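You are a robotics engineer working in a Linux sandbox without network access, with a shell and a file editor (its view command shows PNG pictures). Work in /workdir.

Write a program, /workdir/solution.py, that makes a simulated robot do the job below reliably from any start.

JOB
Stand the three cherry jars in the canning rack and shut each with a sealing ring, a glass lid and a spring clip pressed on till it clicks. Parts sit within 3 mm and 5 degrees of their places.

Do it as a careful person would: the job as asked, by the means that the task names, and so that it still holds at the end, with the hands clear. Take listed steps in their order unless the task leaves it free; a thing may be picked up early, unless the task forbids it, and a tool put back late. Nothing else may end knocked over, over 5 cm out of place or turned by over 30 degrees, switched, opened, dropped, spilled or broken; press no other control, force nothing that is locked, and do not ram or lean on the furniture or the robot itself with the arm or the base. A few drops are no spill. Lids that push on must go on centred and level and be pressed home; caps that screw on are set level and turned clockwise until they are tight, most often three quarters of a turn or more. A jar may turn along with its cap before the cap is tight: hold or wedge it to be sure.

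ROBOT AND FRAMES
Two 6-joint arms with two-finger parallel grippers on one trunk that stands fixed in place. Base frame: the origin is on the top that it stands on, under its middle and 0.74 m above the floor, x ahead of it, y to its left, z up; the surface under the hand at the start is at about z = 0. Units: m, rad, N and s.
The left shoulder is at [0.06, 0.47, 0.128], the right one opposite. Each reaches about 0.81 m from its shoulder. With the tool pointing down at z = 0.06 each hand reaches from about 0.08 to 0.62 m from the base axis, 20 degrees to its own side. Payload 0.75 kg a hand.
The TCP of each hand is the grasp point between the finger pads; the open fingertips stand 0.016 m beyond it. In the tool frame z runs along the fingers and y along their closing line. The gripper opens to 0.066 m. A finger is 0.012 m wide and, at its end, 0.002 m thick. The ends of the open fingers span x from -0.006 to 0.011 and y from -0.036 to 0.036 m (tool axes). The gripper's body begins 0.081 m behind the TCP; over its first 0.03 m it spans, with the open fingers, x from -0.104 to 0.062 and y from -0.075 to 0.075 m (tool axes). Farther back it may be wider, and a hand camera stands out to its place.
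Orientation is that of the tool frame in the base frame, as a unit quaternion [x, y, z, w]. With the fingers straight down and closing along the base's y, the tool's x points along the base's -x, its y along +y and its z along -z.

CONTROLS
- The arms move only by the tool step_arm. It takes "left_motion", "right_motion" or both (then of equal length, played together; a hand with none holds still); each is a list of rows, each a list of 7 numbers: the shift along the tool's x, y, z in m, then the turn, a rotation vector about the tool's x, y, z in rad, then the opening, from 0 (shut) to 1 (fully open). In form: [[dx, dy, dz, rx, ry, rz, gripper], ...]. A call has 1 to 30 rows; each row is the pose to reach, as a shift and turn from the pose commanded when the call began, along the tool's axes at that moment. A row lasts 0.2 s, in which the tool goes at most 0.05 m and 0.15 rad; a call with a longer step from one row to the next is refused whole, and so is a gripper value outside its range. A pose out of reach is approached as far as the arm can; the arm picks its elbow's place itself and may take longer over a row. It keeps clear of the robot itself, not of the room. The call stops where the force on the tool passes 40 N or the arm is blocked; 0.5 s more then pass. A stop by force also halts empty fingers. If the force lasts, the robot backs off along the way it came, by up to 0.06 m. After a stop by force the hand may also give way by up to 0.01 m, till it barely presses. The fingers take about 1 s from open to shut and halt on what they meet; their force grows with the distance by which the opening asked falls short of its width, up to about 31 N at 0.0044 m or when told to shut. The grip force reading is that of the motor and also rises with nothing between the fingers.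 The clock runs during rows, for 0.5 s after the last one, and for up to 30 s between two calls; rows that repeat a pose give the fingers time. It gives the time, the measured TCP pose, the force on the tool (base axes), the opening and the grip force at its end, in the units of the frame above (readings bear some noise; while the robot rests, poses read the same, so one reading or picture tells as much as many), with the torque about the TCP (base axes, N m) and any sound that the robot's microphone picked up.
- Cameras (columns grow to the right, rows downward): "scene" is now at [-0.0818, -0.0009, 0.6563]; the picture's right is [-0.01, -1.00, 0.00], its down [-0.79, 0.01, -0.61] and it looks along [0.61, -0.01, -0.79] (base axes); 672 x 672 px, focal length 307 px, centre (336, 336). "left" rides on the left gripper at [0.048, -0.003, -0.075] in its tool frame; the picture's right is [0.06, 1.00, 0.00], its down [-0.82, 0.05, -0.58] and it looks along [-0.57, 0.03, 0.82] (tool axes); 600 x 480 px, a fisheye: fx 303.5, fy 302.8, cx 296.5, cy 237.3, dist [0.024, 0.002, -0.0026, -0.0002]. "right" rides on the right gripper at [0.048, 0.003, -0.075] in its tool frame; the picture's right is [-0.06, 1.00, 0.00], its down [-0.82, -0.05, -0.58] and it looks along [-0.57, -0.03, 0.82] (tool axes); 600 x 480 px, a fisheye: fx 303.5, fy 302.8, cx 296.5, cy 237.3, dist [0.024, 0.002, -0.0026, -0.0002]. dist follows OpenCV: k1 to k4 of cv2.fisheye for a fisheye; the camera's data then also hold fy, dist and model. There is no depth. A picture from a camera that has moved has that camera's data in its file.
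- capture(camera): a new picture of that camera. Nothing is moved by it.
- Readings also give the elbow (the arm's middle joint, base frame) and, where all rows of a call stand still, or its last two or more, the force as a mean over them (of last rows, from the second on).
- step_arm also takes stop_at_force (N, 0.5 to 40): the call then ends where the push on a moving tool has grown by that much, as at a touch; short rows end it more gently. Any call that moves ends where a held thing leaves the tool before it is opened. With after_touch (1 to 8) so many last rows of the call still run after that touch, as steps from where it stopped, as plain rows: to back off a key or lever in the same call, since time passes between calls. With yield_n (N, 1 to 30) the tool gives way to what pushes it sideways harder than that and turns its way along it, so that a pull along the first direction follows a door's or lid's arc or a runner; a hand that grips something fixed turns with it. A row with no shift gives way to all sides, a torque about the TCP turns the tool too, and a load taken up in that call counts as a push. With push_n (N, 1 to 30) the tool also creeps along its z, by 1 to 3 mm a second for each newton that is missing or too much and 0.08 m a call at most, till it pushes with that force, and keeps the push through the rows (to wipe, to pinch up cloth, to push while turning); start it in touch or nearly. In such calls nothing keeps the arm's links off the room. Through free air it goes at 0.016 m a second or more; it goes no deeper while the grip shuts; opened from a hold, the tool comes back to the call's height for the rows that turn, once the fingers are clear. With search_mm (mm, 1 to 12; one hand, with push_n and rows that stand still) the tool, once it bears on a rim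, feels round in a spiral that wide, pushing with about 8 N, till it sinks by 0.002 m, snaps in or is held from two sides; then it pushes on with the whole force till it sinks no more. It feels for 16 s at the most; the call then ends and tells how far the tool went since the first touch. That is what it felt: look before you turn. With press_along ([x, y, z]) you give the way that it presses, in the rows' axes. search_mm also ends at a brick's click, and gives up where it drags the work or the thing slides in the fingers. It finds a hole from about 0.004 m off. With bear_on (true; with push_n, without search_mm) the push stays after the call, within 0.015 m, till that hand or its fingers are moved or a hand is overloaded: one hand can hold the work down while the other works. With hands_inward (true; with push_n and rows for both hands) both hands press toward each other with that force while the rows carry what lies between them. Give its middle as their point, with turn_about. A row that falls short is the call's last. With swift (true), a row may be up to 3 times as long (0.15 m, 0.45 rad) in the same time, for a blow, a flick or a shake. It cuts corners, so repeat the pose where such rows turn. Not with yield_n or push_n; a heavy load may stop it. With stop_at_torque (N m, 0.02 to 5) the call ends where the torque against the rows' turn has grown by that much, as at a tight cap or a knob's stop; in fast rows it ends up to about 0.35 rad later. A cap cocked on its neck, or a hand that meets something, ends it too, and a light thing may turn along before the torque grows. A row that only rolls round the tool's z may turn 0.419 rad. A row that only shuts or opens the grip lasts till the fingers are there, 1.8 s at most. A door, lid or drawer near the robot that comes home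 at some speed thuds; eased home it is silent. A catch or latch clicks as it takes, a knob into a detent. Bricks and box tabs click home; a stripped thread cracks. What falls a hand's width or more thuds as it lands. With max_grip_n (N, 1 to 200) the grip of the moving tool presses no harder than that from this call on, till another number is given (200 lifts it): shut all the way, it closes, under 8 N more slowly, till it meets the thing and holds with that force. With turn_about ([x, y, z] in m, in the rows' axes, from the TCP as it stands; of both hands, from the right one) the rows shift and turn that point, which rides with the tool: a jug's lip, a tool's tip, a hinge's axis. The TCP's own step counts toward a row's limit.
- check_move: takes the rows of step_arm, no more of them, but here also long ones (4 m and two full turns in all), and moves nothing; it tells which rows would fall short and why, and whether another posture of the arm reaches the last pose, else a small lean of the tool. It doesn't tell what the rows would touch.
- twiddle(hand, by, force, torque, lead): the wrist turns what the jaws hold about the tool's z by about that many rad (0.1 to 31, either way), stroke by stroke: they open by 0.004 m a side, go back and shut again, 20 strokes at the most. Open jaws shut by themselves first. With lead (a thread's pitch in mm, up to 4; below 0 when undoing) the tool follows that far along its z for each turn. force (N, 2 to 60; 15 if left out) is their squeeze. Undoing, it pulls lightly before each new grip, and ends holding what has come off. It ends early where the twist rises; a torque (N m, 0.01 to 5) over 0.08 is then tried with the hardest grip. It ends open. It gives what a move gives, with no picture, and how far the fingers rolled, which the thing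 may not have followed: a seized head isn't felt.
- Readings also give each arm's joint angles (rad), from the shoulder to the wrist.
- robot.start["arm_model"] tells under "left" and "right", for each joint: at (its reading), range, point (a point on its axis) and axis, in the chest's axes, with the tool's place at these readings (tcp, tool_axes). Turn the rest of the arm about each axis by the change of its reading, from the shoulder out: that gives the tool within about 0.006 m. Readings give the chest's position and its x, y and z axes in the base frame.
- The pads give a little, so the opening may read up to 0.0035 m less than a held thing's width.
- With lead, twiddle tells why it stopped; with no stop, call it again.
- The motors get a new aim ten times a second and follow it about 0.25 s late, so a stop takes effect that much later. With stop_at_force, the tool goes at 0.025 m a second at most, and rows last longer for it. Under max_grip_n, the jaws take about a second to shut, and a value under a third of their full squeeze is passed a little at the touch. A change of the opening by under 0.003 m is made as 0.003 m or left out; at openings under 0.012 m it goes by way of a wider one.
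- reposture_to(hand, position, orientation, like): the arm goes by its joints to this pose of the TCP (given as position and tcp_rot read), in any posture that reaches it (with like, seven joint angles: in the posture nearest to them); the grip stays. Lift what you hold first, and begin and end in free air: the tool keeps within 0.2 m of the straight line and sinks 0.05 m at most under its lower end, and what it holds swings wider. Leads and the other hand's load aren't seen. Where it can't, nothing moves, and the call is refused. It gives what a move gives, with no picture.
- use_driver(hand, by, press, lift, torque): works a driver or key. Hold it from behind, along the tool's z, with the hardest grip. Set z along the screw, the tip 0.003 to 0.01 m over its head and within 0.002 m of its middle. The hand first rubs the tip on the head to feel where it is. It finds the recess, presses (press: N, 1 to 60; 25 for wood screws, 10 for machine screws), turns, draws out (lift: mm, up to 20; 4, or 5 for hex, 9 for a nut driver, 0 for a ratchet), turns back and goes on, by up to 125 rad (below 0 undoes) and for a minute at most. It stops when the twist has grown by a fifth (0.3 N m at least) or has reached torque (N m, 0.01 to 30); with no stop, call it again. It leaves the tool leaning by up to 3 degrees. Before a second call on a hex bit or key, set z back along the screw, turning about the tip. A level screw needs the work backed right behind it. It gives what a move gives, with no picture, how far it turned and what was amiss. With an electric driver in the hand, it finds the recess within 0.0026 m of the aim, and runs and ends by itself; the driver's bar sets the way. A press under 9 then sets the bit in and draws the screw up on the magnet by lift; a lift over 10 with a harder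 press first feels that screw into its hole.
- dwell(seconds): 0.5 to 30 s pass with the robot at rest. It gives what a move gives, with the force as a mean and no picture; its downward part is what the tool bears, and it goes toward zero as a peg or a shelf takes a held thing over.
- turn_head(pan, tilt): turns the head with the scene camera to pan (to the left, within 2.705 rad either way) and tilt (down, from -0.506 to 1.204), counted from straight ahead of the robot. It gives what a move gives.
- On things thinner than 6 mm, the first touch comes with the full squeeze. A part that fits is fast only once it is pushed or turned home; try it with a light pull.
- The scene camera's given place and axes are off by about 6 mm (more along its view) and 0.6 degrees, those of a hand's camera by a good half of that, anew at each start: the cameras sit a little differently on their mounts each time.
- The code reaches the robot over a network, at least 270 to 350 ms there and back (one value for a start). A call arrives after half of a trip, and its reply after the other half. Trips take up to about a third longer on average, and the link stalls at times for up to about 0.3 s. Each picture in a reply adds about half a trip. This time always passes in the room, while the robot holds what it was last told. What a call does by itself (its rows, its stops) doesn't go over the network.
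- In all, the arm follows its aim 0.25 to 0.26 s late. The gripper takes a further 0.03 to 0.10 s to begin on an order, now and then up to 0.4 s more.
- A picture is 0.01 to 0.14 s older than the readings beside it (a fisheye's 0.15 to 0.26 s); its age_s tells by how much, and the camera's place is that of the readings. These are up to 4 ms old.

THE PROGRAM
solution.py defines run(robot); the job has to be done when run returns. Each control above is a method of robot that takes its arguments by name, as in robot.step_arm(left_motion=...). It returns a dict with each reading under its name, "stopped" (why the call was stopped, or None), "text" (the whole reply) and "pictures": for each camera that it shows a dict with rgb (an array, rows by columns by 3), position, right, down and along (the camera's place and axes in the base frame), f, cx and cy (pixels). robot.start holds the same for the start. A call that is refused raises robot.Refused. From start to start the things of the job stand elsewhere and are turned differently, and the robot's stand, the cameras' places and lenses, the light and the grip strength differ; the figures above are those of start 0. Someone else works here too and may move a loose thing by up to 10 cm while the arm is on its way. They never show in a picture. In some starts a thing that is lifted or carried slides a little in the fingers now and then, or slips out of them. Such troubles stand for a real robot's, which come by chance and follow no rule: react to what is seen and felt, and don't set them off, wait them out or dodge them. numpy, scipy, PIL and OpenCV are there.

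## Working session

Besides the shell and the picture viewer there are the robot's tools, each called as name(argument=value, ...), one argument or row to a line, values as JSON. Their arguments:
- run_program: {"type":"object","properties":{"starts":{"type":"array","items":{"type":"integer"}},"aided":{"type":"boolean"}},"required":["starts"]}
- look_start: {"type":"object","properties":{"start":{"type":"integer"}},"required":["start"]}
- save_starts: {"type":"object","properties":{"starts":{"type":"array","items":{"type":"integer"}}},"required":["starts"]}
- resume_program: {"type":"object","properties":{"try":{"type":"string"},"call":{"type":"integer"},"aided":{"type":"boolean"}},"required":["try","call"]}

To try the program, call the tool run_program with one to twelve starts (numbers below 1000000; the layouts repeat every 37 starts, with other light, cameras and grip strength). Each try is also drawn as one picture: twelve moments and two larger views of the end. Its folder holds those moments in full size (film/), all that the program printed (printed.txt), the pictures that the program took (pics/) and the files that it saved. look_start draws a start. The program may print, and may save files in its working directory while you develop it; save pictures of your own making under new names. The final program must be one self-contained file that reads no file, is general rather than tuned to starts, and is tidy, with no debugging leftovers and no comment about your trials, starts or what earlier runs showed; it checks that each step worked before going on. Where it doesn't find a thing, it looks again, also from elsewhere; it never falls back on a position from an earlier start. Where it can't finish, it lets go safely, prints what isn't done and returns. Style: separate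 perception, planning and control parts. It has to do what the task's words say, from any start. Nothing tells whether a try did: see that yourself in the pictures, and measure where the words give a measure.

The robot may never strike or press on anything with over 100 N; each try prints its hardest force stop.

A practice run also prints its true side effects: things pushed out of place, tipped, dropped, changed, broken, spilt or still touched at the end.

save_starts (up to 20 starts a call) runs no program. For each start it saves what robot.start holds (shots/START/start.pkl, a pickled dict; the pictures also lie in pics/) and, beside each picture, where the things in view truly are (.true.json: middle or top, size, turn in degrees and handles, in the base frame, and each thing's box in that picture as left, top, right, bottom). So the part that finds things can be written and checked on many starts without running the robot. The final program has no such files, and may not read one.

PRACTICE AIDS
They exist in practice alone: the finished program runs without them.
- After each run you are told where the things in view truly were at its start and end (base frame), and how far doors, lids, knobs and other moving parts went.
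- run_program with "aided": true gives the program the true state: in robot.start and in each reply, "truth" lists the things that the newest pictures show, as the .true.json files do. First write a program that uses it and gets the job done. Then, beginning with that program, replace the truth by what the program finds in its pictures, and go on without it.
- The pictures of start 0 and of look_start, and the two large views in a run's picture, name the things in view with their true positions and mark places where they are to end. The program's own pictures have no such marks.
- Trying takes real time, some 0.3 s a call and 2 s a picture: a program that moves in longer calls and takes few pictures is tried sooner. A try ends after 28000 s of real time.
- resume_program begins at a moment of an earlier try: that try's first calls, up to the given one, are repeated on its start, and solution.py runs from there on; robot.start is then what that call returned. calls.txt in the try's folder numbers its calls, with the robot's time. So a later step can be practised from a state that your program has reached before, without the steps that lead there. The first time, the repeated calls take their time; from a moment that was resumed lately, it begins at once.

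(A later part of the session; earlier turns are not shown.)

```bash
cd /workdir && ls dev/src && wc -l dev/src/*
```

```text
10_geometry.py
20_parts.py
30_calibration.py
40_finding.py
50_planning.py
55_handling.py
60_control.py
70_workcell.py
80_scout.py
90_job.py
  308 dev/src/10_geometry.py
   50 dev/src/20_parts.py
  150 dev/src/30_calibration.py
  288 dev/src/40_finding.py
  277 dev/src/50_planning.py
  241 dev/src/55_handling.py
  201 dev/src/60_control.py
   84 dev/src/70_workcell.py
  149 dev/src/80_scout.py
  251 dev/src/90_job.py
 1999 total
```

```bash
cd /workdir && cat dev/src/10_geometry* dev/src/20_parts*
```

```text
"""Stand three cherry jars in the canning rack and shut each with ring, lid and clip.

Parts of the program: geometry, perception, planning, control and the job itself.
Units are metres, radians and newtons; poses are 4 x 4 matrices in the base frame.
"""
import itertools
from dataclasses import dataclass

import cv2
import numpy as np
from scipy import ndimage
from scipy.optimize import least_squares
from scipy.spatial import cKDTree
from scipy.spatial.transform import Rotation

# =====================================================================================
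# Geometry
# =====================================================================================

X, Y, Z = np.eye(3)
SIDES = ("left", "right")
rad = np.radians
inv = np.linalg.inv
norm = np.linalg.norm


class Trouble(Exception):
    """A step that did not work out."""


def turn(axis, angle):
    """Rotation matrices about the x (0), y (1) or z (2) axis."""
    angle = np.asarray(angle, float)
    i, j = (axis + 1) % 3, (axis + 2) % 3
    matrix = np.zeros(angle.shape + (3, 3))
    matrix[..., axis, axis] = 1.0
    matrix[..., i, i] = matrix[..., j, j] = np.cos(angle)
    matrix[..., j, i] = np.sin(angle)
    matrix[..., i, j] = -matrix[..., j, i]
    return matrix


def from_rotvec(vector):
    return cv2.Rodrigues(np.array(vector, float))[0]


def to_rotvec(matrix):
    return Rotation.from_matrix(matrix[..., :3, :3]).as_rotvec()


def pose(position=(0.0, 0.0, 0.0), rotation=np.eye(3)):
    position = np.asarray(position, float)
    result = np.zeros(position.shape[:-1] + (4, 4))
    result[..., :3, :3], result[..., :3, 3], result[..., 3, 3] = rotation, position, 1.0
    return result


def small_pose(six):
    """The pose for a shift (first three numbers) and a rotation vector (last three)."""
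    return pose(six[:3], from_rotvec(six[3:]))


def flat_pose(x, y, z, yaw):
    return pose((x, y, z), turn(2, yaw))


def shifted(frame, shift):
    return pose(frame[:3, 3] + shift, frame[:3, :3])


def blend(first, second, share):
    rotation = from_rotvec(share * to_rotvec(first[:3, :3].T @ second[:3, :3]))
    return pose(first[:3, 3] + share * (second[:3, 3] - first[:3, 3]), first[:3, :3] @ rotation)


def apply(frame, points):
    return np.asarray(points, float) @ frame[:3, :3].T + frame[:3, 3]


def unit(vector):
    return vector / (norm(vector, axis=-1, keepdims=True) + 1e-12)


def wrap(angle, period=2 * np.pi):
    return (angle + period / 2) % period - period / 2


def bearing(vector):
    return np.arctan2(vector[1], vector[0])


def heading(angle):
    return np.stack([np.cos(angle), np.sin(angle), np.zeros_like(angle)], -1)


def spokes(count):
    """Level unit vectors all the way round."""
    return heading(np.arange(count) * 2 * np.pi / count)


def angle_between(first, second):
    return np.arccos(np.clip(unit(first) @ unit(second), -1.0, 1.0))


def tool_axes(azimuth, lean=0.0):
    """Fingers down with the camera looking towards azimuth, the tips then leant that way."""
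    return turn(2, azimuth) @ turn(1, np.pi - lean)


class Kinematics:
    """The nominal arm: waist, shoulder, elbow and a three-joint wrist."""

    UPPER_ARM = np.array([0.0595, 0.0, 0.3])
    FOREARM = 0.3
    HAND = 0.1997
    JOINTS = [0, 1, 3, 4, 5, 6]
    MASSES = ((1, 0.8), (2, 0.3), (3, 0.45), (5, 0.75))

    def __init__(self, start, side):
        model = start["arm_model"][side]
        self.shoulder = np.round(np.add(start["chest position"], model["point"][1]), 3)
        mirrored = np.sign(model["axis"][0][2])
        self.sign = np.array([mirrored, 1, 1, mirrored, 1, mirrored])
        self.low, self.high = np.array(model["range"])[self.JOINTS].T

    def chain(self, q):
        """Elbow, wrist centre and tool pose for one or many sets of joint angles."""
        q = np.asarray(q, float)
        waist = turn(2, q[..., 0])
        elbow = self.shoulder + waist @ turn(1, q[..., 1]) @ self.UPPER_ARM
        forearm = waist @ turn(1, q[..., 1] + q[..., 2])
        wrist = elbow + self.FOREARM * forearm[..., 2]
        hand = forearm @ turn(2, q[..., 3]) @ turn(1, q[..., 4]) @ turn(2, q[..., 5])
        return elbow, wrist, pose(wrist + self.HAND * hand[..., 2], hand)

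    def forward(self, q):
        return self.chain(q)[2]

    def inverse(self, tool):
        """Joint angles, elbow up and wrist bent down, for one or many poses; NaN if out of reach."""
        x, y, z = np.moveaxis(tool[..., :3, 3] - self.HAND * tool[..., :3, 2] - self.shoulder, -1, 0)
        upper, kink = norm(self.UPPER_ARM), np.arctan2(self.UPPER_ARM[0], self.UPPER_ARM[2])
        cosine = (x * x + y * y + z * z - upper ** 2 - self.FOREARM ** 2) / (2 * upper * self.FOREARM)
        bend = np.arccos(np.where(np.abs(cosine) <= 1, cosine, np.nan))
        waist, elbow = np.arctan2(y, x), bend + kink
        shoulder = np.arctan2(np.hypot(x, y), z) - kink - np.arctan2(
            self.FOREARM * np.sin(bend), upper + self.FOREARM * cosine)
        rest = turn(1, -shoulder - elbow) @ turn(2, -waist) @ tool[..., :3, :3]
        return np.stack([waist, shoulder, elbow, np.arctan2(rest[..., 1, 2], rest[..., 0, 2]),
                         np.arccos(np.clip(rest[..., 2, 2], -1, 1)),
                         np.arctan2(rest[..., 2, 1], -rest[..., 2, 0])], -1)

    def axes(self, q):
        """A point on each joint's axis, and the axes."""
        elbow, wrist, tool = self.chain(q)
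        waist = turn(2, q[0])
        forearm = waist @ turn(1, q[1] + q[2]) @ turn(2, q[3])
        return (np.array([self.shoulder, self.shoulder, elbow, elbow, wrist, wrist]),
                np.array([Z, waist[:, 1], waist[:, 1], forearm[:, 2], forearm[:, 1], tool[:3, 2]]))

    def levers(self, q, point):
        """How each joint moves a point of the hand (6 x 3)."""
        origins, axes = self.axes(q)
        return np.cross(axes, point - origins)

    def gravity(self, q, payload=0.0):
        """The torque that the arm's weight and a payload put on each joint."""
        elbow, wrist, tool = self.chain(q)
        origins, axes = self.axes(q)
        centres = ((self.shoulder + elbow) / 2, elbow + 0.35 * (wrist - elbow),
                   elbow + 0.75 * (wrist - elbow), tool[:3, 3] - 0.12 * tool[:3, 2], tool[:3, 3])
        torque = np.zeros(6)
        for (last, mass), centre in zip(self.MASSES + ((5, payload),), centres):
            torque[:last + 1] -= 9.81 * mass * np.cross(axes, centre - origins)[:last + 1, 2]
        return torque


class ArmModel:
    """The true arm: the nominal one with errors in joint zeros, footing and camera mount."""

    SPREAD = np.array([0.02, 0.012, 0.012, 0.04, 0.03, 0.03]
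                      + [0.004] * 3 + [0.01] * 3 + [0.0025] * 3 + [0.005] * 3)

    def __init__(self, start, side):
        self.nominal = Kinematics(start, side)
        read = pose(start[side + "_position"],
                    Rotation.from_quat(start[side + "_tcp_rot"]).as_matrix())
        self.given_mount = inv(read) @ given_camera(start["pictures"][side])
        self.set_errors(np.zeros(len(self.SPREAD)))

    def set_errors(self, errors):
        self.errors = np.array(errors)
        foot = pose(self.nominal.shoulder)
        self.footing = foot @ small_pose(errors[6:12]) @ inv(foot)
        self.mount = self.given_mount @ small_pose(errors[12:])

    def tool(self, q):
        return self.footing @ self.nominal.forward(q + self.errors[:6])

    def camera(self, q):
        return self.tool(q) @ self.mount

    def joints(self, tool):
        return self.nominal.inverse(inv(self.footing) @ tool) - self.errors[:6]


def given_camera(picture):
    axes = np.array([picture["right"], picture["down"], picture["along"]]).T
    return pose(picture["position"], Rotation.from_matrix(axes).as_matrix())


class View:
    """A picture with its lens, the pose of its camera and, where known, those of tool and rack."""

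    def __init__(self, picture, camera):
        self.rgb = np.asarray(picture["rgb"], np.float32)
        self.camera = camera
        self.centre = np.array([picture["cx"], picture["cy"]], float)
        self.focal = np.array([picture["f"], picture.get("fy", picture["f"])], float)
        self.fisheye = picture.get("dist")
        self.clear = np.ones(self.rgb.shape[:2], np.float32)
        self.fields = {}
        self.tool = self.rack = None

    @property
    def eye(self):
        return self.camera[:3, 3]

    def hide(self, points):
        """Leave out the part of the picture that a body with these corners covers."""
        hull = cv2.convexHull(np.rint(self.project(points)).astype(np.int32))
        cv2.fillConvexPoly(self.clear, hull, 0.0)
        cv2.polylines(self.clear, [hull], True, 0.0, 5)

    def _stretch(self, angle):
        k, square = self.fisheye, angle * angle
        return 1 + square * (k[0] + square * (k[1] + square * (k[2] + square * k[3])))

    def project(self, points, camera=None):
        camera = self.camera if camera is None else camera
        local = (np.asarray(points, float) - camera[:3, 3]) @ camera[:3, :3]
        if self.fisheye is None:
            scale = 1 / np.maximum(local[..., 2], 1e-6)
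        else:
            off_axis = np.hypot(local[..., 0], local[..., 1]) + 1e-12
            angle = np.arctan2(off_axis, local[..., 2])
            scale = angle * self._stretch(np.minimum(angle, 1.5)) / off_axis
        return self.centre + self.focal * local[..., :2] * scale[..., None]

    def rays(self, pixels):
        plane = (np.asarray(pixels, float) - self.centre) / self.focal
        radius = norm(plane, axis=-1, keepdims=True) + 1e-12
        if self.fisheye is None:
            angle = np.arctan(radius)
        else:
            angle = radius
            for _ in range(6):
                angle = radius / self._stretch(angle)
        local = np.concatenate([plane * np.sin(angle) / radius, np.cos(angle)], -1)
        return local @ self.camera[:3, :3].T

    def on_level(self, pixels, height):
        rays = self.rays(pixels)
        return self.eye + rays * ((height - self.eye[2]) / np.minimum(rays[..., 2:], -1e-3))


def sample(image, pixels, outside=0.0):
    """Values of an image at sub-pixel places (an array of at least 1 x 1 x 2)."""
    pixels = np.asarray(pixels, np.float32)
    flat = pixels.reshape(-1, pixels.shape[-2], 2)
    values = cv2.remap(image, flat, None, cv2.INTER_LINEAR, borderValue=(outside,) * 4)
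    return values.reshape(pixels.shape[:-1] + image.shape[2:])


class Plan:
    """A level raster over the table; columns run along x and rows along y."""

    def __init__(self, low, high, step):
        self.low, self.step = np.array(low[:2], float), step
        x, y = (np.arange(a, b, step) for a, b in zip(low[:2], high[:2]))
        self.xy = np.stack(np.meshgrid(x, y), -1)

    @classmethod
    def around(cls, centre, half, step):
        return cls(np.subtract(centre[:2], half), np.add(centre[:2], half), step)

    def points(self, height):
        return np.dstack([self.xy, np.full(self.xy.shape[:2], height)])

    def draw(self, view, image, height):
        """An image of a view as it looks from straight above on the level at this height."""
        return sample(image, view.project(self.points(height)))

    def blur(self, image, size):
        return cv2.GaussianBlur(image, (0, 0), size / self.step)

    def peaks(self, score, apart, least):
        """Places (x, y, score) of the local maxima, best first, to a fraction of a cell."""
        size = 2 * int(apart / self.step) + 1
        top = (score >= cv2.dilate(score, np.ones((size, size), np.uint8))) & (score > least)
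        top[[0, -1]] = top[:, [0, -1]] = False
        row, column = np.nonzero(top)
        here, shifts = score[row, column], []
        for down, across in ((0, 1), (1, 0)):
            before, after = score[row - down, column - across], score[row + down, column + across]
            shifts.append(0.5 * (before - after) / np.minimum(before - 2 * here + after, -1e-9))
        found = np.c_[self.xy[row, column] + self.step * np.transpose(shifts), here]
        return found[np.argsort(-here)]


# Sizes of the things.  Jar, ring and lid have their origin in the middle of the underside,
# the ring with its tab along x.  The clip spans x, with its origin under its shoulders.

RACK_RADIUS = 0.115
PLATE_TOP = 0.01
CUP_TOP, CUP_RADIUS = 0.03, 0.032
CUPS = 0.062 * heading(rad([90, 210, 330])) + PLATE_TOP * Z
HANDLES = rad([30, 150, 270])
HANDLE_OUT, HANDLE_HALF, HANDLE_TOP = 0.105, 0.028, 0.045
HOLES = np.concatenate([0.113 * share * spokes(6 * (k + 1)) + PLATE_TOP * Z
                        for k, share in enumerate((0.16, 0.36, 0.56, 0.74, 0.9))])
BOARD_TOP, PEG_SEAT = 0.008, 0.02
RING_BOARD, CLIP_BOARD = (0.135, 0.105), (0.135, 0.04)
PEGS = np.array([(x, -0.05, 0.0) for x in (-0.09, 0.0, 0.09)])
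BLOCK_HALF, BLOCK_TOP, BLOCK_PITCH = (0.025, 0.013), 0.038, 0.09
POT_RADIUS, POT_HEIGHT, POT_HANDLES = 0.122, 0.17, 0.157
LEAFLET_HALF, LEAFLET_DEPTH, LEAFLET_HEIGHT = 0.21, 0.193, 0.265

JAR_RADIUS, JAR_SHOULDER, JAR_FLANGE, JAR_HEIGHT = 0.028, 0.0634, 0.082, 0.085
JAR_MASS = 0.2
RING_INNER, RING_OUTER, RING_HEIGHT = 0.0232, 0.0285, 0.003
TAB_END, TAB_HALF = 0.0375, 0.005
LID_RADIUS, LID_PLUG, LID_HEIGHT = 0.028, 0.009, 0.019
CLIP_HALF = 0.007
CLIP_SIDE = np.array([[0.008, 0.0134], [0.012, 0.0006], [0.0294, 0.0006], [0.0294, -0.0196],
                      [0.0286, -0.0211], [0.0333, -0.0264]])
CLIP_LINE = np.insert(np.r_[CLIP_SIDE[::-1] * (-1, 1), CLIP_SIDE], 1, 0.0, axis=1)

# How high above the jar's foot each part sits in the end.
SEATS = {"jar": 0.0, "ring": JAR_FLANGE, "lid": JAR_HEIGHT - LID_PLUG,
         "clip": JAR_HEIGHT - LID_PLUG + LID_HEIGHT}


@dataclass(eq=False)
class Thing:
    kind: str
    frame: np.ndarray
    score: float = 0.0

    @property
    def position(self):
        return self.frame[:3, 3]

    @property
    def up(self):
        """That axis of the thing which points most nearly upwards."""
        axis = self.frame[:3, np.abs(self.frame[2, :3]).argmax()]
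        return axis * np.sign(axis[2])
```

```bash
cd /workdir && cat dev/src/30_calibration* dev/src/40_finding*
```

```text
# =====================================================================================
# Perception
# =====================================================================================

def brightness(view):
    return np.log(view.rgb.mean(2) + 8)


def find_holes(view, centre):
    """Pixels of the round dark holes on the rack's plate around centre."""
    plan = Plan.around(centre, 0.16, 0.0007)
    grey = plan.draw(view, brightness(view), PLATE_TOP)
    smooth = plan.blur(grey, 0.0012)
    around = np.min([np.roll(smooth, tuple(np.rint(step[:2] * 0.0053 / plan.step).astype(int)), (0, 1))
                     for step in spokes(12)], 0)
    spots = plan.peaks(plan.blur(grey, 0.003) - plan.blur(grey, 0.001), 0.002, 0.02)
    cells = np.rint((spots[:, :2] - plan.low) / plan.step).astype(int)
    spots = spots[(around - smooth)[cells[:, 1], cells[:, 0]] > 0.12]
    return view.project(np.c_[spots[:, :2], np.full(len(spots), PLATE_TOP)])


def align_holes(seen, rack, reach, swing, zoom):
    """Move points seen on the plate so that most of them lie on the rack's holes."""
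    plan = Plan.around((0, 0), 0.26, 0.001)
    gaps = cKDTree(HOLES[:, :2]).query(plan.xy, distance_upper_bound=0.008)[0]
    reward = np.exp(-(gaps / 0.0025) ** 2)
    local = apply(inv(rack), seen)
    shifts = Plan.around((0, 0), reach, 0.002).xy.reshape(-1, 1, 2)
    best, moved = -1.0, None
    for angle, scale in itertools.product(np.arange(-swing, swing + 0.01, 0.025),
                                          np.arange(1 - zoom, 1.01 + zoom, 0.03)):
        trials = scale * (local @ turn(2, angle))[:, :2] + shifts
        cells = np.clip(np.rint((trials - plan.low) / plan.step).astype(int), 0, len(reward) - 1)
        scores = reward[cells[..., 1], cells[..., 0]].sum(1)
        if scores.max() > best:
            best, moved = scores.max(), trials[scores.argmax()]
    return moved


def match_holes(view, rack, reach, swing=0.0, zoom=0.0):
    """Which holes a view shows, their pixels and the camera pose that they imply; or None."""
    pixels = find_holes(view, rack[:3, 3])
    if len(pixels) < 12:
        return None
    holes, tree = apply(rack, HOLES), cKDTree(HOLES[:, :2])
    local = align_holes(view.on_level(pixels, PLATE_TOP), rack, reach, swing, zoom)
    trial = View.__new__(View)
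    vars(trial).update(vars(view))
    for gate in (0.004, 0.003, 0.002, 0.001):
        gaps, index = tree.query(local)
        good = gaps < gate
        if good.sum() < 12:
            return None
        fit = least_squares(
            lambda step: (view.project(holes[index[good]], trial.camera @ small_pose(step))
                          - pixels[good]).ravel(), np.zeros(6), loss="soft_l1", f_scale=0.4)
        trial.camera = trial.camera @ small_pose(fit.x)
        local = apply(inv(rack), trial.on_level(pixels, PLATE_TOP))[:, :2]
    if good.sum() < 0.55 * len(pixels) or fit.fun.std() > 0.5:
        return None
    return index[good], pixels[good], trial.camera


def locate_rack(view, rack):
    """The rack's pose, near the given one, as its holes show it in a view; or None."""
    level = flat_pose(*rack[:2, 3], 0.0, bearing(rack[:, 0]))
    match = match_holes(view, level, 0.008, 0.025) or match_holes(view, level, 0.04, 0.125)
    if match is None:
        return None
    index, pixels, _ = match
    spread = np.array([0.05, 0.05, 0.001, 0.002, 0.002, 0.2])
    weight = np.sqrt(Calibration.HOLES_PER_VIEW / len(index)) / Calibration.PIXEL_NOISE
    fit = least_squares(lambda step: np.r_[step, weight * (view.project(
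        apply(level @ small_pose(step * spread), HOLES[index])) - pixels).ravel()], np.zeros(6))
    return level @ small_pose(fit.x * spread)


def align_views(views, rack):
    """Correct the cameras of views that show the rack, so that all show it at this pose."""
    for view in views:
        if view.rack is not None:
            view.camera, view.rack = rack @ inv(view.rack) @ view.camera, rack


def slopes(function, at, steps):
    """A function's value and its derivatives by finite differences."""
    value = function(at)
    return value, np.transpose([(function(at + step) - value) / step.sum() for step in np.diag(steps)])


class Calibration:
    """Fits both arms' errors and the rack's place to the holes that the hand cameras saw."""

    PIXEL_NOISE = 0.25
    HOLES_PER_VIEW = 12

    def __init__(self, models, rack):
        self.models = models
        self.place = np.array([rack[0, 3], rack[1, 3], bearing(rack[:, 0])])
        self.first_place = self.place.copy()
        self.sightings = []
        size = len(ArmModel.SPREAD)
        self.columns = {side: np.r_[k * size:(k + 1) * size, 2 * size:2 * size + 3]
                        for k, side in enumerate(SIDES)}
        self.spread = np.r_[ArmModel.SPREAD, ArmModel.SPREAD, 0.01, 0.01, 0.1]
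        self.information = np.diag(self.spread ** -2)

    @property
    def rack(self):
        return flat_pose(*self.place[:2], 0.0, self.place[2])

    def _linearise(self, side, q, view, index):
        """Where holes should show, how that depends on the unknowns, and the view's weight."""
        model, errors = self.models[side], self.models[side].errors

        def pixels(unknowns):
            model.set_errors(unknowns[:-3])
            rack = flat_pose(*unknowns[-3:-1], 0.0, unknowns[-1])
            return view.project(apply(rack, HOLES[index]), model.camera(q)).ravel()

        value, slope = slopes(pixels, np.r_[errors, self.place], np.full(len(errors) + 3, 1e-5))
        model.set_errors(errors)
        full = np.zeros((len(value), len(self.spread)))
        full[:, self.columns[side]] = slope
        return value, full, self.HOLES_PER_VIEW / len(index) / self.PIXEL_NOISE ** 2

    def add(self, side, q, view, index, pixels):
        """Take in one view and refit; returns the worst view's misfit in pixels."""
        self.sightings.append((side, q, view, index, pixels))
        for _ in range(3):
            offsets = np.concatenate([self.models[s].errors for s in SIDES]
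                                     + [self.place - self.first_place])
            self.information, pull, misfits = np.diag(self.spread ** -2), offsets / self.spread ** 2, []
            for *sighting, seen in self.sightings:
                value, slope, weight = self._linearise(*sighting)
                self.information = self.information + weight * slope.T @ slope
                pull = pull + weight * slope.T @ (value - seen.ravel())
                misfits.append(np.sqrt(np.mean((value - seen.ravel()) ** 2)))
            offsets = offsets - np.linalg.solve(self.information, pull)
            for s in SIDES:
                self.models[s].set_errors(offsets[self.columns[s][:-3]])
            self.place = self.first_place + offsets[-3:]
        return max(misfits)

    def gain(self, side, q, view):
        """How much a view from these joint angles would tell."""
        _, slope, weight = self._linearise(side, q, view, np.arange(0, len(HOLES), 5))
        return np.linalg.slogdet(self.information + weight * slope.T @ slope)[1]


# Things are found by their colours and by the directions of their edges.

def tints(rgb):
    """Red against green, blue against green, and green, all as logarithms."""
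    red, green, blue = np.moveaxis(np.log(rgb + 8), -1, 0)
    return red - green, blue - green, green


def ramp(value, none, full):
    return np.clip((value - none) / (full - none), 0, 1)


def colour(red=(-9, 9), blue=(-9, 9), green=(0, 9)):
    """A test of how well colours lie within these ranges of tint."""
    def test(rgb):
        return np.prod([ramp(tint, low - soft, low + soft) * ramp(tint, high + soft, high - soft)
                        for tint, (low, high), soft in zip(tints(rgb), (red, blue, green), (0.04, 0.04, 0.2))], 0)
    return test


def levelled(cosine, sine):
    """A field of doubled angles whose length is near one on clear lines and near zero elsewhere."""
    strength = np.hypot(cosine, sine)
    floor = 8 * np.median(strength[strength > 0]) + 1e-9 if strength.any() else 1.0
    return np.dstack([cosine, sine]) / (cv2.dilate(strength, np.ones((3, 3), np.uint8)) + floor)[..., None]


def edges(rgb):
    smooth = np.atleast_3d(cv2.GaussianBlur(rgb, (0, 0), 0.8))
    dy, dx = np.gradient(smooth, axis=(0, 1))
    return levelled((dx * dx - dy * dy).sum(2), 2 * (dx * dy).sum(2))


def orange_edges(rgb):
    return edges(rgb[..., 0] - rgb[..., 1])


def bright_lines(rgb):
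    dy, dx = np.gradient(cv2.GaussianBlur(np.sqrt(rgb @ np.float32([0.2, 0.1, 0.7])), (0, 0), 0.8))
    (dxy, dxx), dyy = np.gradient(dx), np.gradient(dy, axis=0)
    cosine, sine = (dyy - dxx) / 2, -dxy
    bend = np.hypot(cosine, sine)
    crest = np.maximum(bend - (dxx + dyy) / 2 - 0.3 * np.hypot(dx, dy), 0) ** 2 / (bend + 1e-9)
    return levelled(cosine * crest, sine * crest)


def agreement(field, across):
    """How well a field says that there is a line square to these unit vectors."""
    x, y = across[..., 0], across[..., 1]
    return field[..., 0] * (x * x - y * y) + field[..., 1] * 2 * x * y


def circle(radius, height, facing=0, centre=(0.0, 0.0, 0.0), count=36):
    """Marks on an edge, each a point, a direction and the side from which alone it shows."""
    out = spokes(count)
    return np.stack([centre + radius * out + height * Z, np.cross(Z, out), facing * out], 1)


def polyline(corners, spacing, facing=(0.0, 0.0, 0.0)):
    marks = []
    for start, end in zip(np.array(corners), np.array(corners[1:])):
        count = max(1, round(norm(end - start) / spacing))
        marks += [(start + (k + 0.5) / count * (end - start), unit(end - start), facing) for k in range(count)]
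    return np.array(marks)


def rectangle(half, height, spacing, centre=(0.0, 0.0, 0.0)):
    signs = [(1, 1, 1), (-1, 1, 1), (-1, -1, 1), (1, -1, 1), (1, 1, 1)]
    return polyline(np.multiply(signs, (*half, height)) + centre, spacing)


def rounds(height, *radii):
    return np.concatenate([circle(radius, height, count=18)[:, 0] for radius in radii])


def frames(half, height, *margins):
    return np.concatenate([rectangle(np.add(half, margin), height, 0.02)[:, 0] for margin in margins])


@dataclass
class Look:
    """What a thing looks like, how it usually rests, and how far it may be from resting so."""
    lines: callable
    marks: np.ndarray
    paint: callable = None
    inside: np.ndarray = None
    outside: np.ndarray = None
    rest: np.ndarray = None
    yaws: np.ndarray = (0.0,)
    rise: float = 0.0
    tilt: float = 0.0
    least: float = 0.2


def board_look(half, more_marks, yaws):
    return Look(edges, np.concatenate([rectangle(half, BOARD_TOP, 0.012)] + more_marks),
                colour(red=(0.1, 0.6), blue=(-9, -0.12)),
                frames(half, BOARD_TOP, -0.01, -0.03), frames(half, BOARD_TOP, 0.012, 0.025),
                pose(), rad(np.arange(0, yaws, 5)))


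RED = colour(red=(0.42, 9), blue=(-0.24, 9))
ORANGE = colour(red=(0.55, 9), blue=(-9, -0.22))
TAB = [(RING_OUTER, TAB_HALF, 0.002), (TAB_END, TAB_HALF, 0.002),
       (TAB_END, -TAB_HALF, 0.002), (RING_OUTER, -TAB_HALF, 0.002)]
LEAFLET_FACE = np.array([(0, 1, 0), (0, -1, 0), (1, -1, 1), (1, 1, 1), (0, 1, 0)]) * (
    LEAFLET_DEPTH, LEAFLET_HALF, LEAFLET_HEIGHT)
LOOKS = {
    "rack": Look(edges, np.concatenate([circle(RACK_RADIUS, PLATE_TOP, -1, count=60)]
                                       + [circle(0.031, CUP_TOP - PLATE_TOP, 0, cup) for cup in CUPS]),
                 colour(red=(-0.07, 0.13), blue=(-0.14, 0.06), green=(4.0, 9)),
                 rounds(PLATE_TOP, 0.03, 0.09, 0.105), rounds(PLATE_TOP, 0.13, 0.14),
                 pose(), rad(np.arange(0, 120, 5))),
    "ring board": board_look(RING_BOARD, [circle(0.022, PEG_SEAT + 0.002, 0, peg, 12) for peg in PEGS], 360),
    "clip board": board_look(CLIP_BOARD, [rectangle(BLOCK_HALF, BLOCK_TOP, 0.012, k * BLOCK_PITCH * X)
                                          for k in (-1, 0, 1)], 180),
    "pot": Look(edges, np.r_[circle(POT_RADIUS, POT_HEIGHT, count=72), circle(POT_RADIUS, 0.003, 1, count=72)],
                colour(red=(-9, -0.06), blue=(0.02, 9)), rounds(0.0, 0.06, 0.11), None, pose()),
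    "leaflet": Look(edges, polyline(LEAFLET_FACE, 0.015), colour(red=(-0.04, 0.15), green=(4.6, 9)),
                    polyline(LEAFLET_FACE[:2] + (0.015, 0, 0.02), 0.015)[:, 0],
                    polyline(LEAFLET_FACE[[3, 0, 1, 2]] * (0.6, 1.25, 0) - 0.02 * X, 0.015)[:, 0], pose(), rad(np.arange(-45, 46, 3))),
    "jar": Look(edges, np.r_[circle(0.0204, 0.0845), circle(0.0264, 0.0665), circle(0.0275, 0.082)],
                RED, np.r_[rounds(0.066, 0.014), rounds(0.04, 0.012), rounds(0.015, 0.012)], rounds(0.066, 0.04), pose()),
    "ring": Look(orange_edges, np.r_[circle(RING_OUTER, 0.0, 1), circle(RING_OUTER, RING_HEIGHT, -1),
                                     circle(RING_INNER, RING_HEIGHT, 1), circle(RING_INNER, 0.001, -1),
                                     polyline(TAB, 0.0015)],
                 ORANGE, np.r_[rounds(0.002, 0.026), [(0.034, y, 0.002) for y in (-0.002, 0, 0, 0.002)]],
                 rounds(0.002, 0.017), pose(0.012 * Z), rad(np.arange(0, 360, 20)), 0.012, 0.12),
    "lid": Look(edges, np.r_[circle(0.0277, 0.0175), circle(0.022, 0.0185), circle(0.0278, 0.0085, 1)],
                colour(red=(-9, 0.1), green=(3.7, 9)), rounds(0.018, 0.025), None,
                pose(0.004 * Z), (0.0,), 0.006, 0.25),
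    "clip": Look(bright_lines, np.concatenate([polyline(CLIP_LINE + side * CLIP_HALF * Y, 0.0025, side * Y)
                                               for side in (-1, 1)]),
                 rest=pose(0.012 * Z, turn(0, np.pi / 2)), yaws=rad(np.arange(0, 360, 10)), rise=0.006, tilt=0.25),
    "upright clip": Look(edges, np.concatenate(
        [polyline(CLIP_LINE + side * CLIP_HALF * Y, 0.0025) for side in (-1, 1)]
        + [polyline([(x, -CLIP_HALF, z), (x, CLIP_HALF, z)], 0.0025)
           for x, z in ((-0.03, 0.0012), (-0.008, 0.014), (0.008, 0.014), (0.03, 0.0012))]),
        rest=pose(0.027 * Z), yaws=rad(np.arange(0, 180, 10)), rise=0.003, tilt=0.1),
}


def look_of(thing):
    return LOOKS["upright clip" if thing.kind == "clip" and thing.frame[2, 2] > 0.7 else thing.kind]


def field_of(view, lines):
    if lines not in view.fields:
        view.fields[lines] = lines(view.rgb) * view.clear[..., None]
    return view.fields[lines]


def scan(look, rest, view, plan, count):
    """The places on a plan that most resemble a thing at rest, as (score, frame)."""
    marks = np.c_[apply(rest, look.marks[:, 0]), look.marks[:, 1] @ rest[:3, :3].T]
    marks = marks[(look.marks[:, 2] @ rest[2, :3] > -0.5) & (np.abs(marks[:, 5]) < 0.1)]
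    patches = [(apply(rest, points), sign * 0.5 / len(points))
               for points, sign in ((look.inside, 1), (look.outside, -1)) if points is not None]
    points = np.concatenate([marks[:, :3]] + [patch for patch, _ in patches])
    shares = np.concatenate([np.zeros(len(marks))] + [np.full(len(patch), share) for patch, share in patches])
    tiers = ndimage.label(np.bincount(np.rint(points[:, 2] / 0.004).astype(int)))[0][
        np.rint(points[:, 2] / 0.004).astype(int)]
    size = int(np.hypot(*points[:, :2].T).max() / plan.step) + 2
    rows, columns = plan.xy.shape[:2]
    wider = Plan(plan.low - size * plan.step, plan.xy[-1, -1] + (size + 0.5) * plan.step, plan.step)
    scores = np.zeros((len(look.yaws), rows, columns), np.float32)
    for tier in np.unique(tiers):
        chosen = tiers == tier
        pixels = view.project(wider.points(points[chosen, 2].mean()))
        rgb, clear = sample(view.rgb, pixels), sample(view.clear, pixels)
        layers = np.dstack([look.lines(rgb), look.paint(rgb) if look.paint else clear]).astype(np.float32)
        layers = cv2.GaussianBlur(layers * cv2.erode(clear, None)[..., None], (0, 0), 1.0)
        for score, yaw in zip(scores, look.yaws):
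            doubled = 2 * (bearing(marks[:, 3:].T) + yaw + np.pi / 2)
            weights = np.c_[np.pad(1.5 * heading(doubled)[:, :2] / len(marks), ((0, len(points) - len(marks)), (0, 0))), shares]
            cells = np.rint(points @ turn(2, yaw).T / plan.step).astype(int)[chosen] + size
            kernel = np.zeros((2 * size + 1, 2 * size + 1, 3), np.float32)
            np.add.at(kernel, (cells[:, 1], cells[:, 0]), weights[chosen])
            for k in np.flatnonzero(kernel.any((0, 1))):
                score += cv2.filter2D(layers[..., k], -1, kernel[..., k])[size:-size, size:-size]
    found = []
    for x, y, score in plan.peaks(scores.max(0), 0.012, 0.05)[:count]:
        column, row = np.rint((np.array([x, y]) - plan.low) / plan.step).astype(int)
        found.append((score, flat_pose(x, y, 0.0, look.yaws[scores[:, row, column].argmax()]) @ rest))
    return found


def shown_marks(look, frame, view):
    """Marks that face a view: points, pixels, unit vectors across them, and pixels per metre of shift."""
    points = apply(frame, look.marks[:, 0])
    along, facing = (look.marks[:, k] @ frame[:3, :3].T for k in (1, 2))
    shown = (facing * (view.eye - points)).sum(1) >= 0
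    points, along = points[shown], along[shown]
    pixels = view.project(points + 1e-4 * np.r_[[0 * X], np.eye(3)][:, None])
    flow = (pixels[1:] - pixels[0]) / 1e-4
    across = unit(np.einsum("knp,nk->np", flow, along)[:, ::-1] * (1, -1))
    return points, pixels[0], across, np.einsum("knp,np->nk", flow, across)


def fit(look, seed, views, spread, reach, pivot):
    """Draw a thing's marks onto the lines that the views show within reach of them.

    It may shift along and turn about the axes of pivot, by about the six numbers of spread.
    """
    state, frame = np.zeros(6), seed
    for width in np.geomspace(reach, 0.0003, 12):
        stiffness, pull = np.eye(6), -state
        for view in views:
            points, pixels, across, gains = shown_marks(look, frame, view)
            sigma = max(0.9, width * np.median(norm(gains, axis=1)))
            offsets = np.linspace(-2.2, 2.2, 2 * int(3 * sigma) + 3) * sigma
            field = sample(field_of(view, look.lines), pixels[:, None] + offsets[:, None] * across[:, None])
            votes = np.maximum(agreement(field, across[:, None]), 0) ** 3 * np.exp(-(offsets / sigma) ** 2 / 2)
            total = votes.sum(1) + 1e-9
            trust = total / (total + 0.15) * 30 / len(look.marks) / sigma ** 2
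            slope = np.c_[gains @ pivot[:3, :3], np.cross(points - pivot[:3, 3], gains) @ pivot[:3, :3]] * spread
            stiffness = stiffness + (slope.T * trust) @ slope
            pull = pull + (slope.T * trust) @ (1.3 * votes @ offsets / total)
        state = state + np.linalg.solve(stiffness, pull)
        frame = pivot @ small_pose(state * spread) @ inv(pivot) @ seed
    return frame


def likeness(look, frame, view):
    """How well a view shows a thing at this place, and what share of it the view takes in."""
    _, pixels, across, _ = shown_marks(look, frame, view)
    seen = sample(view.clear, pixels[None]).sum()
    field = sample(field_of(view, look.lines), pixels[:, None] + np.array([[-0.5], [0.5]]) * across[:, None])
    score = agreement(field, across[:, None]).max(1).sum() / (seen + 5)
    if look.paint:
        inside = view.project(apply(frame, look.inside))[None]
        clear = sample(view.clear, inside)
        score *= ramp((look.paint(sample(view.rgb, inside)) * clear).sum() / (clear.sum() + 0.1), 0.04, 0.3)
    return score, seen / len(pixels)


def rating(look, frame, views):
    scores, shares = np.transpose([likeness(look, frame, view) for view in views])
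    return float(scores @ shares / (shares.sum() + 0.05))


def best_views(views, point, count):
    """The views that show a point best."""
    def price(view):
        patch = view.project(point + 0.02 * spokes(8))[None]
        return norm(view.eye - point) ** 2 / (view.eye[2] - point[2]) / (sample(view.clear, patch).mean() + 1e-3)
    return [view for view in sorted(views, key=price)[:count] if 0 < price(view) < 2.5]


def place(thing, views, shift, tries=1, spread=None, pivot=None):
    """A thing put where it fits the views best, within about shift of where it is taken to be."""
    look, seed = look_of(thing), thing.frame
    if spread is None:
        spread = np.array([shift, shift, look.rise, look.tilt, look.tilt, 0.15 if len(look.yaws) > 1 else 0.0])
        pivot = pose(apply(seed, look.marks[:, 0].mean(0)))
    draws = np.random.default_rng(0).normal(size=(tries, 6)) * spread * (np.arange(tries) > 0)[:, None]
    options = [fit(look, pivot @ small_pose(draw) @ inv(pivot) @ seed, views, spread, 0.002 + shift / 4, pivot)
               for draw in draws]
    return max((Thing(thing.kind, frame, rating(look, frame, views)) for frame in options), key=by_score)


def by_score(thing):
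    return thing.score


def place_held(thing, view, tool):
    """A thing between the fingers, which can have slid along them or swung about their closing line."""
    return place(thing, [view], 0.002, 7, np.array([0.002, 0.0004, 0.002, 0.01, 0.06, 0.02]), tool @ pose(TIP))


def find(kind, views, plans, count, apart=0.03):
    """Things of a kind that show in the views, each view being searched over its plan; best first."""
    look, seeds, found = LOOKS[kind], [], []
    rests = [shifted(look.rest, rise * Z) for rise in {-look.rise * 0.7, look.rise * 0.7}]
    hints = sorted((hint for view, plan in zip(views, plans) for rest in rests
                    for hint in scan(look, rest, view, plan, count + 2)), key=lambda hint: -hint[0])
    for _, seed in hints:
        if len(seeds) < 4 * count + 2 and all(norm((seed - other)[:2, 3]) > 0.008 for other in seeds):
            seeds.append(seed)
            good = best_views(views, seed[:3, 3], 3)
            found += [place(Thing(kind, seed), good, plans[0].step * 2, 5 if look.tilt else 2)] if good else []
    things = []
    for thing in sorted(found, key=by_score, reverse=True):
        if all(norm(thing.position - other.position) > apart for other in things):
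            things.append(thing)
    return things
```

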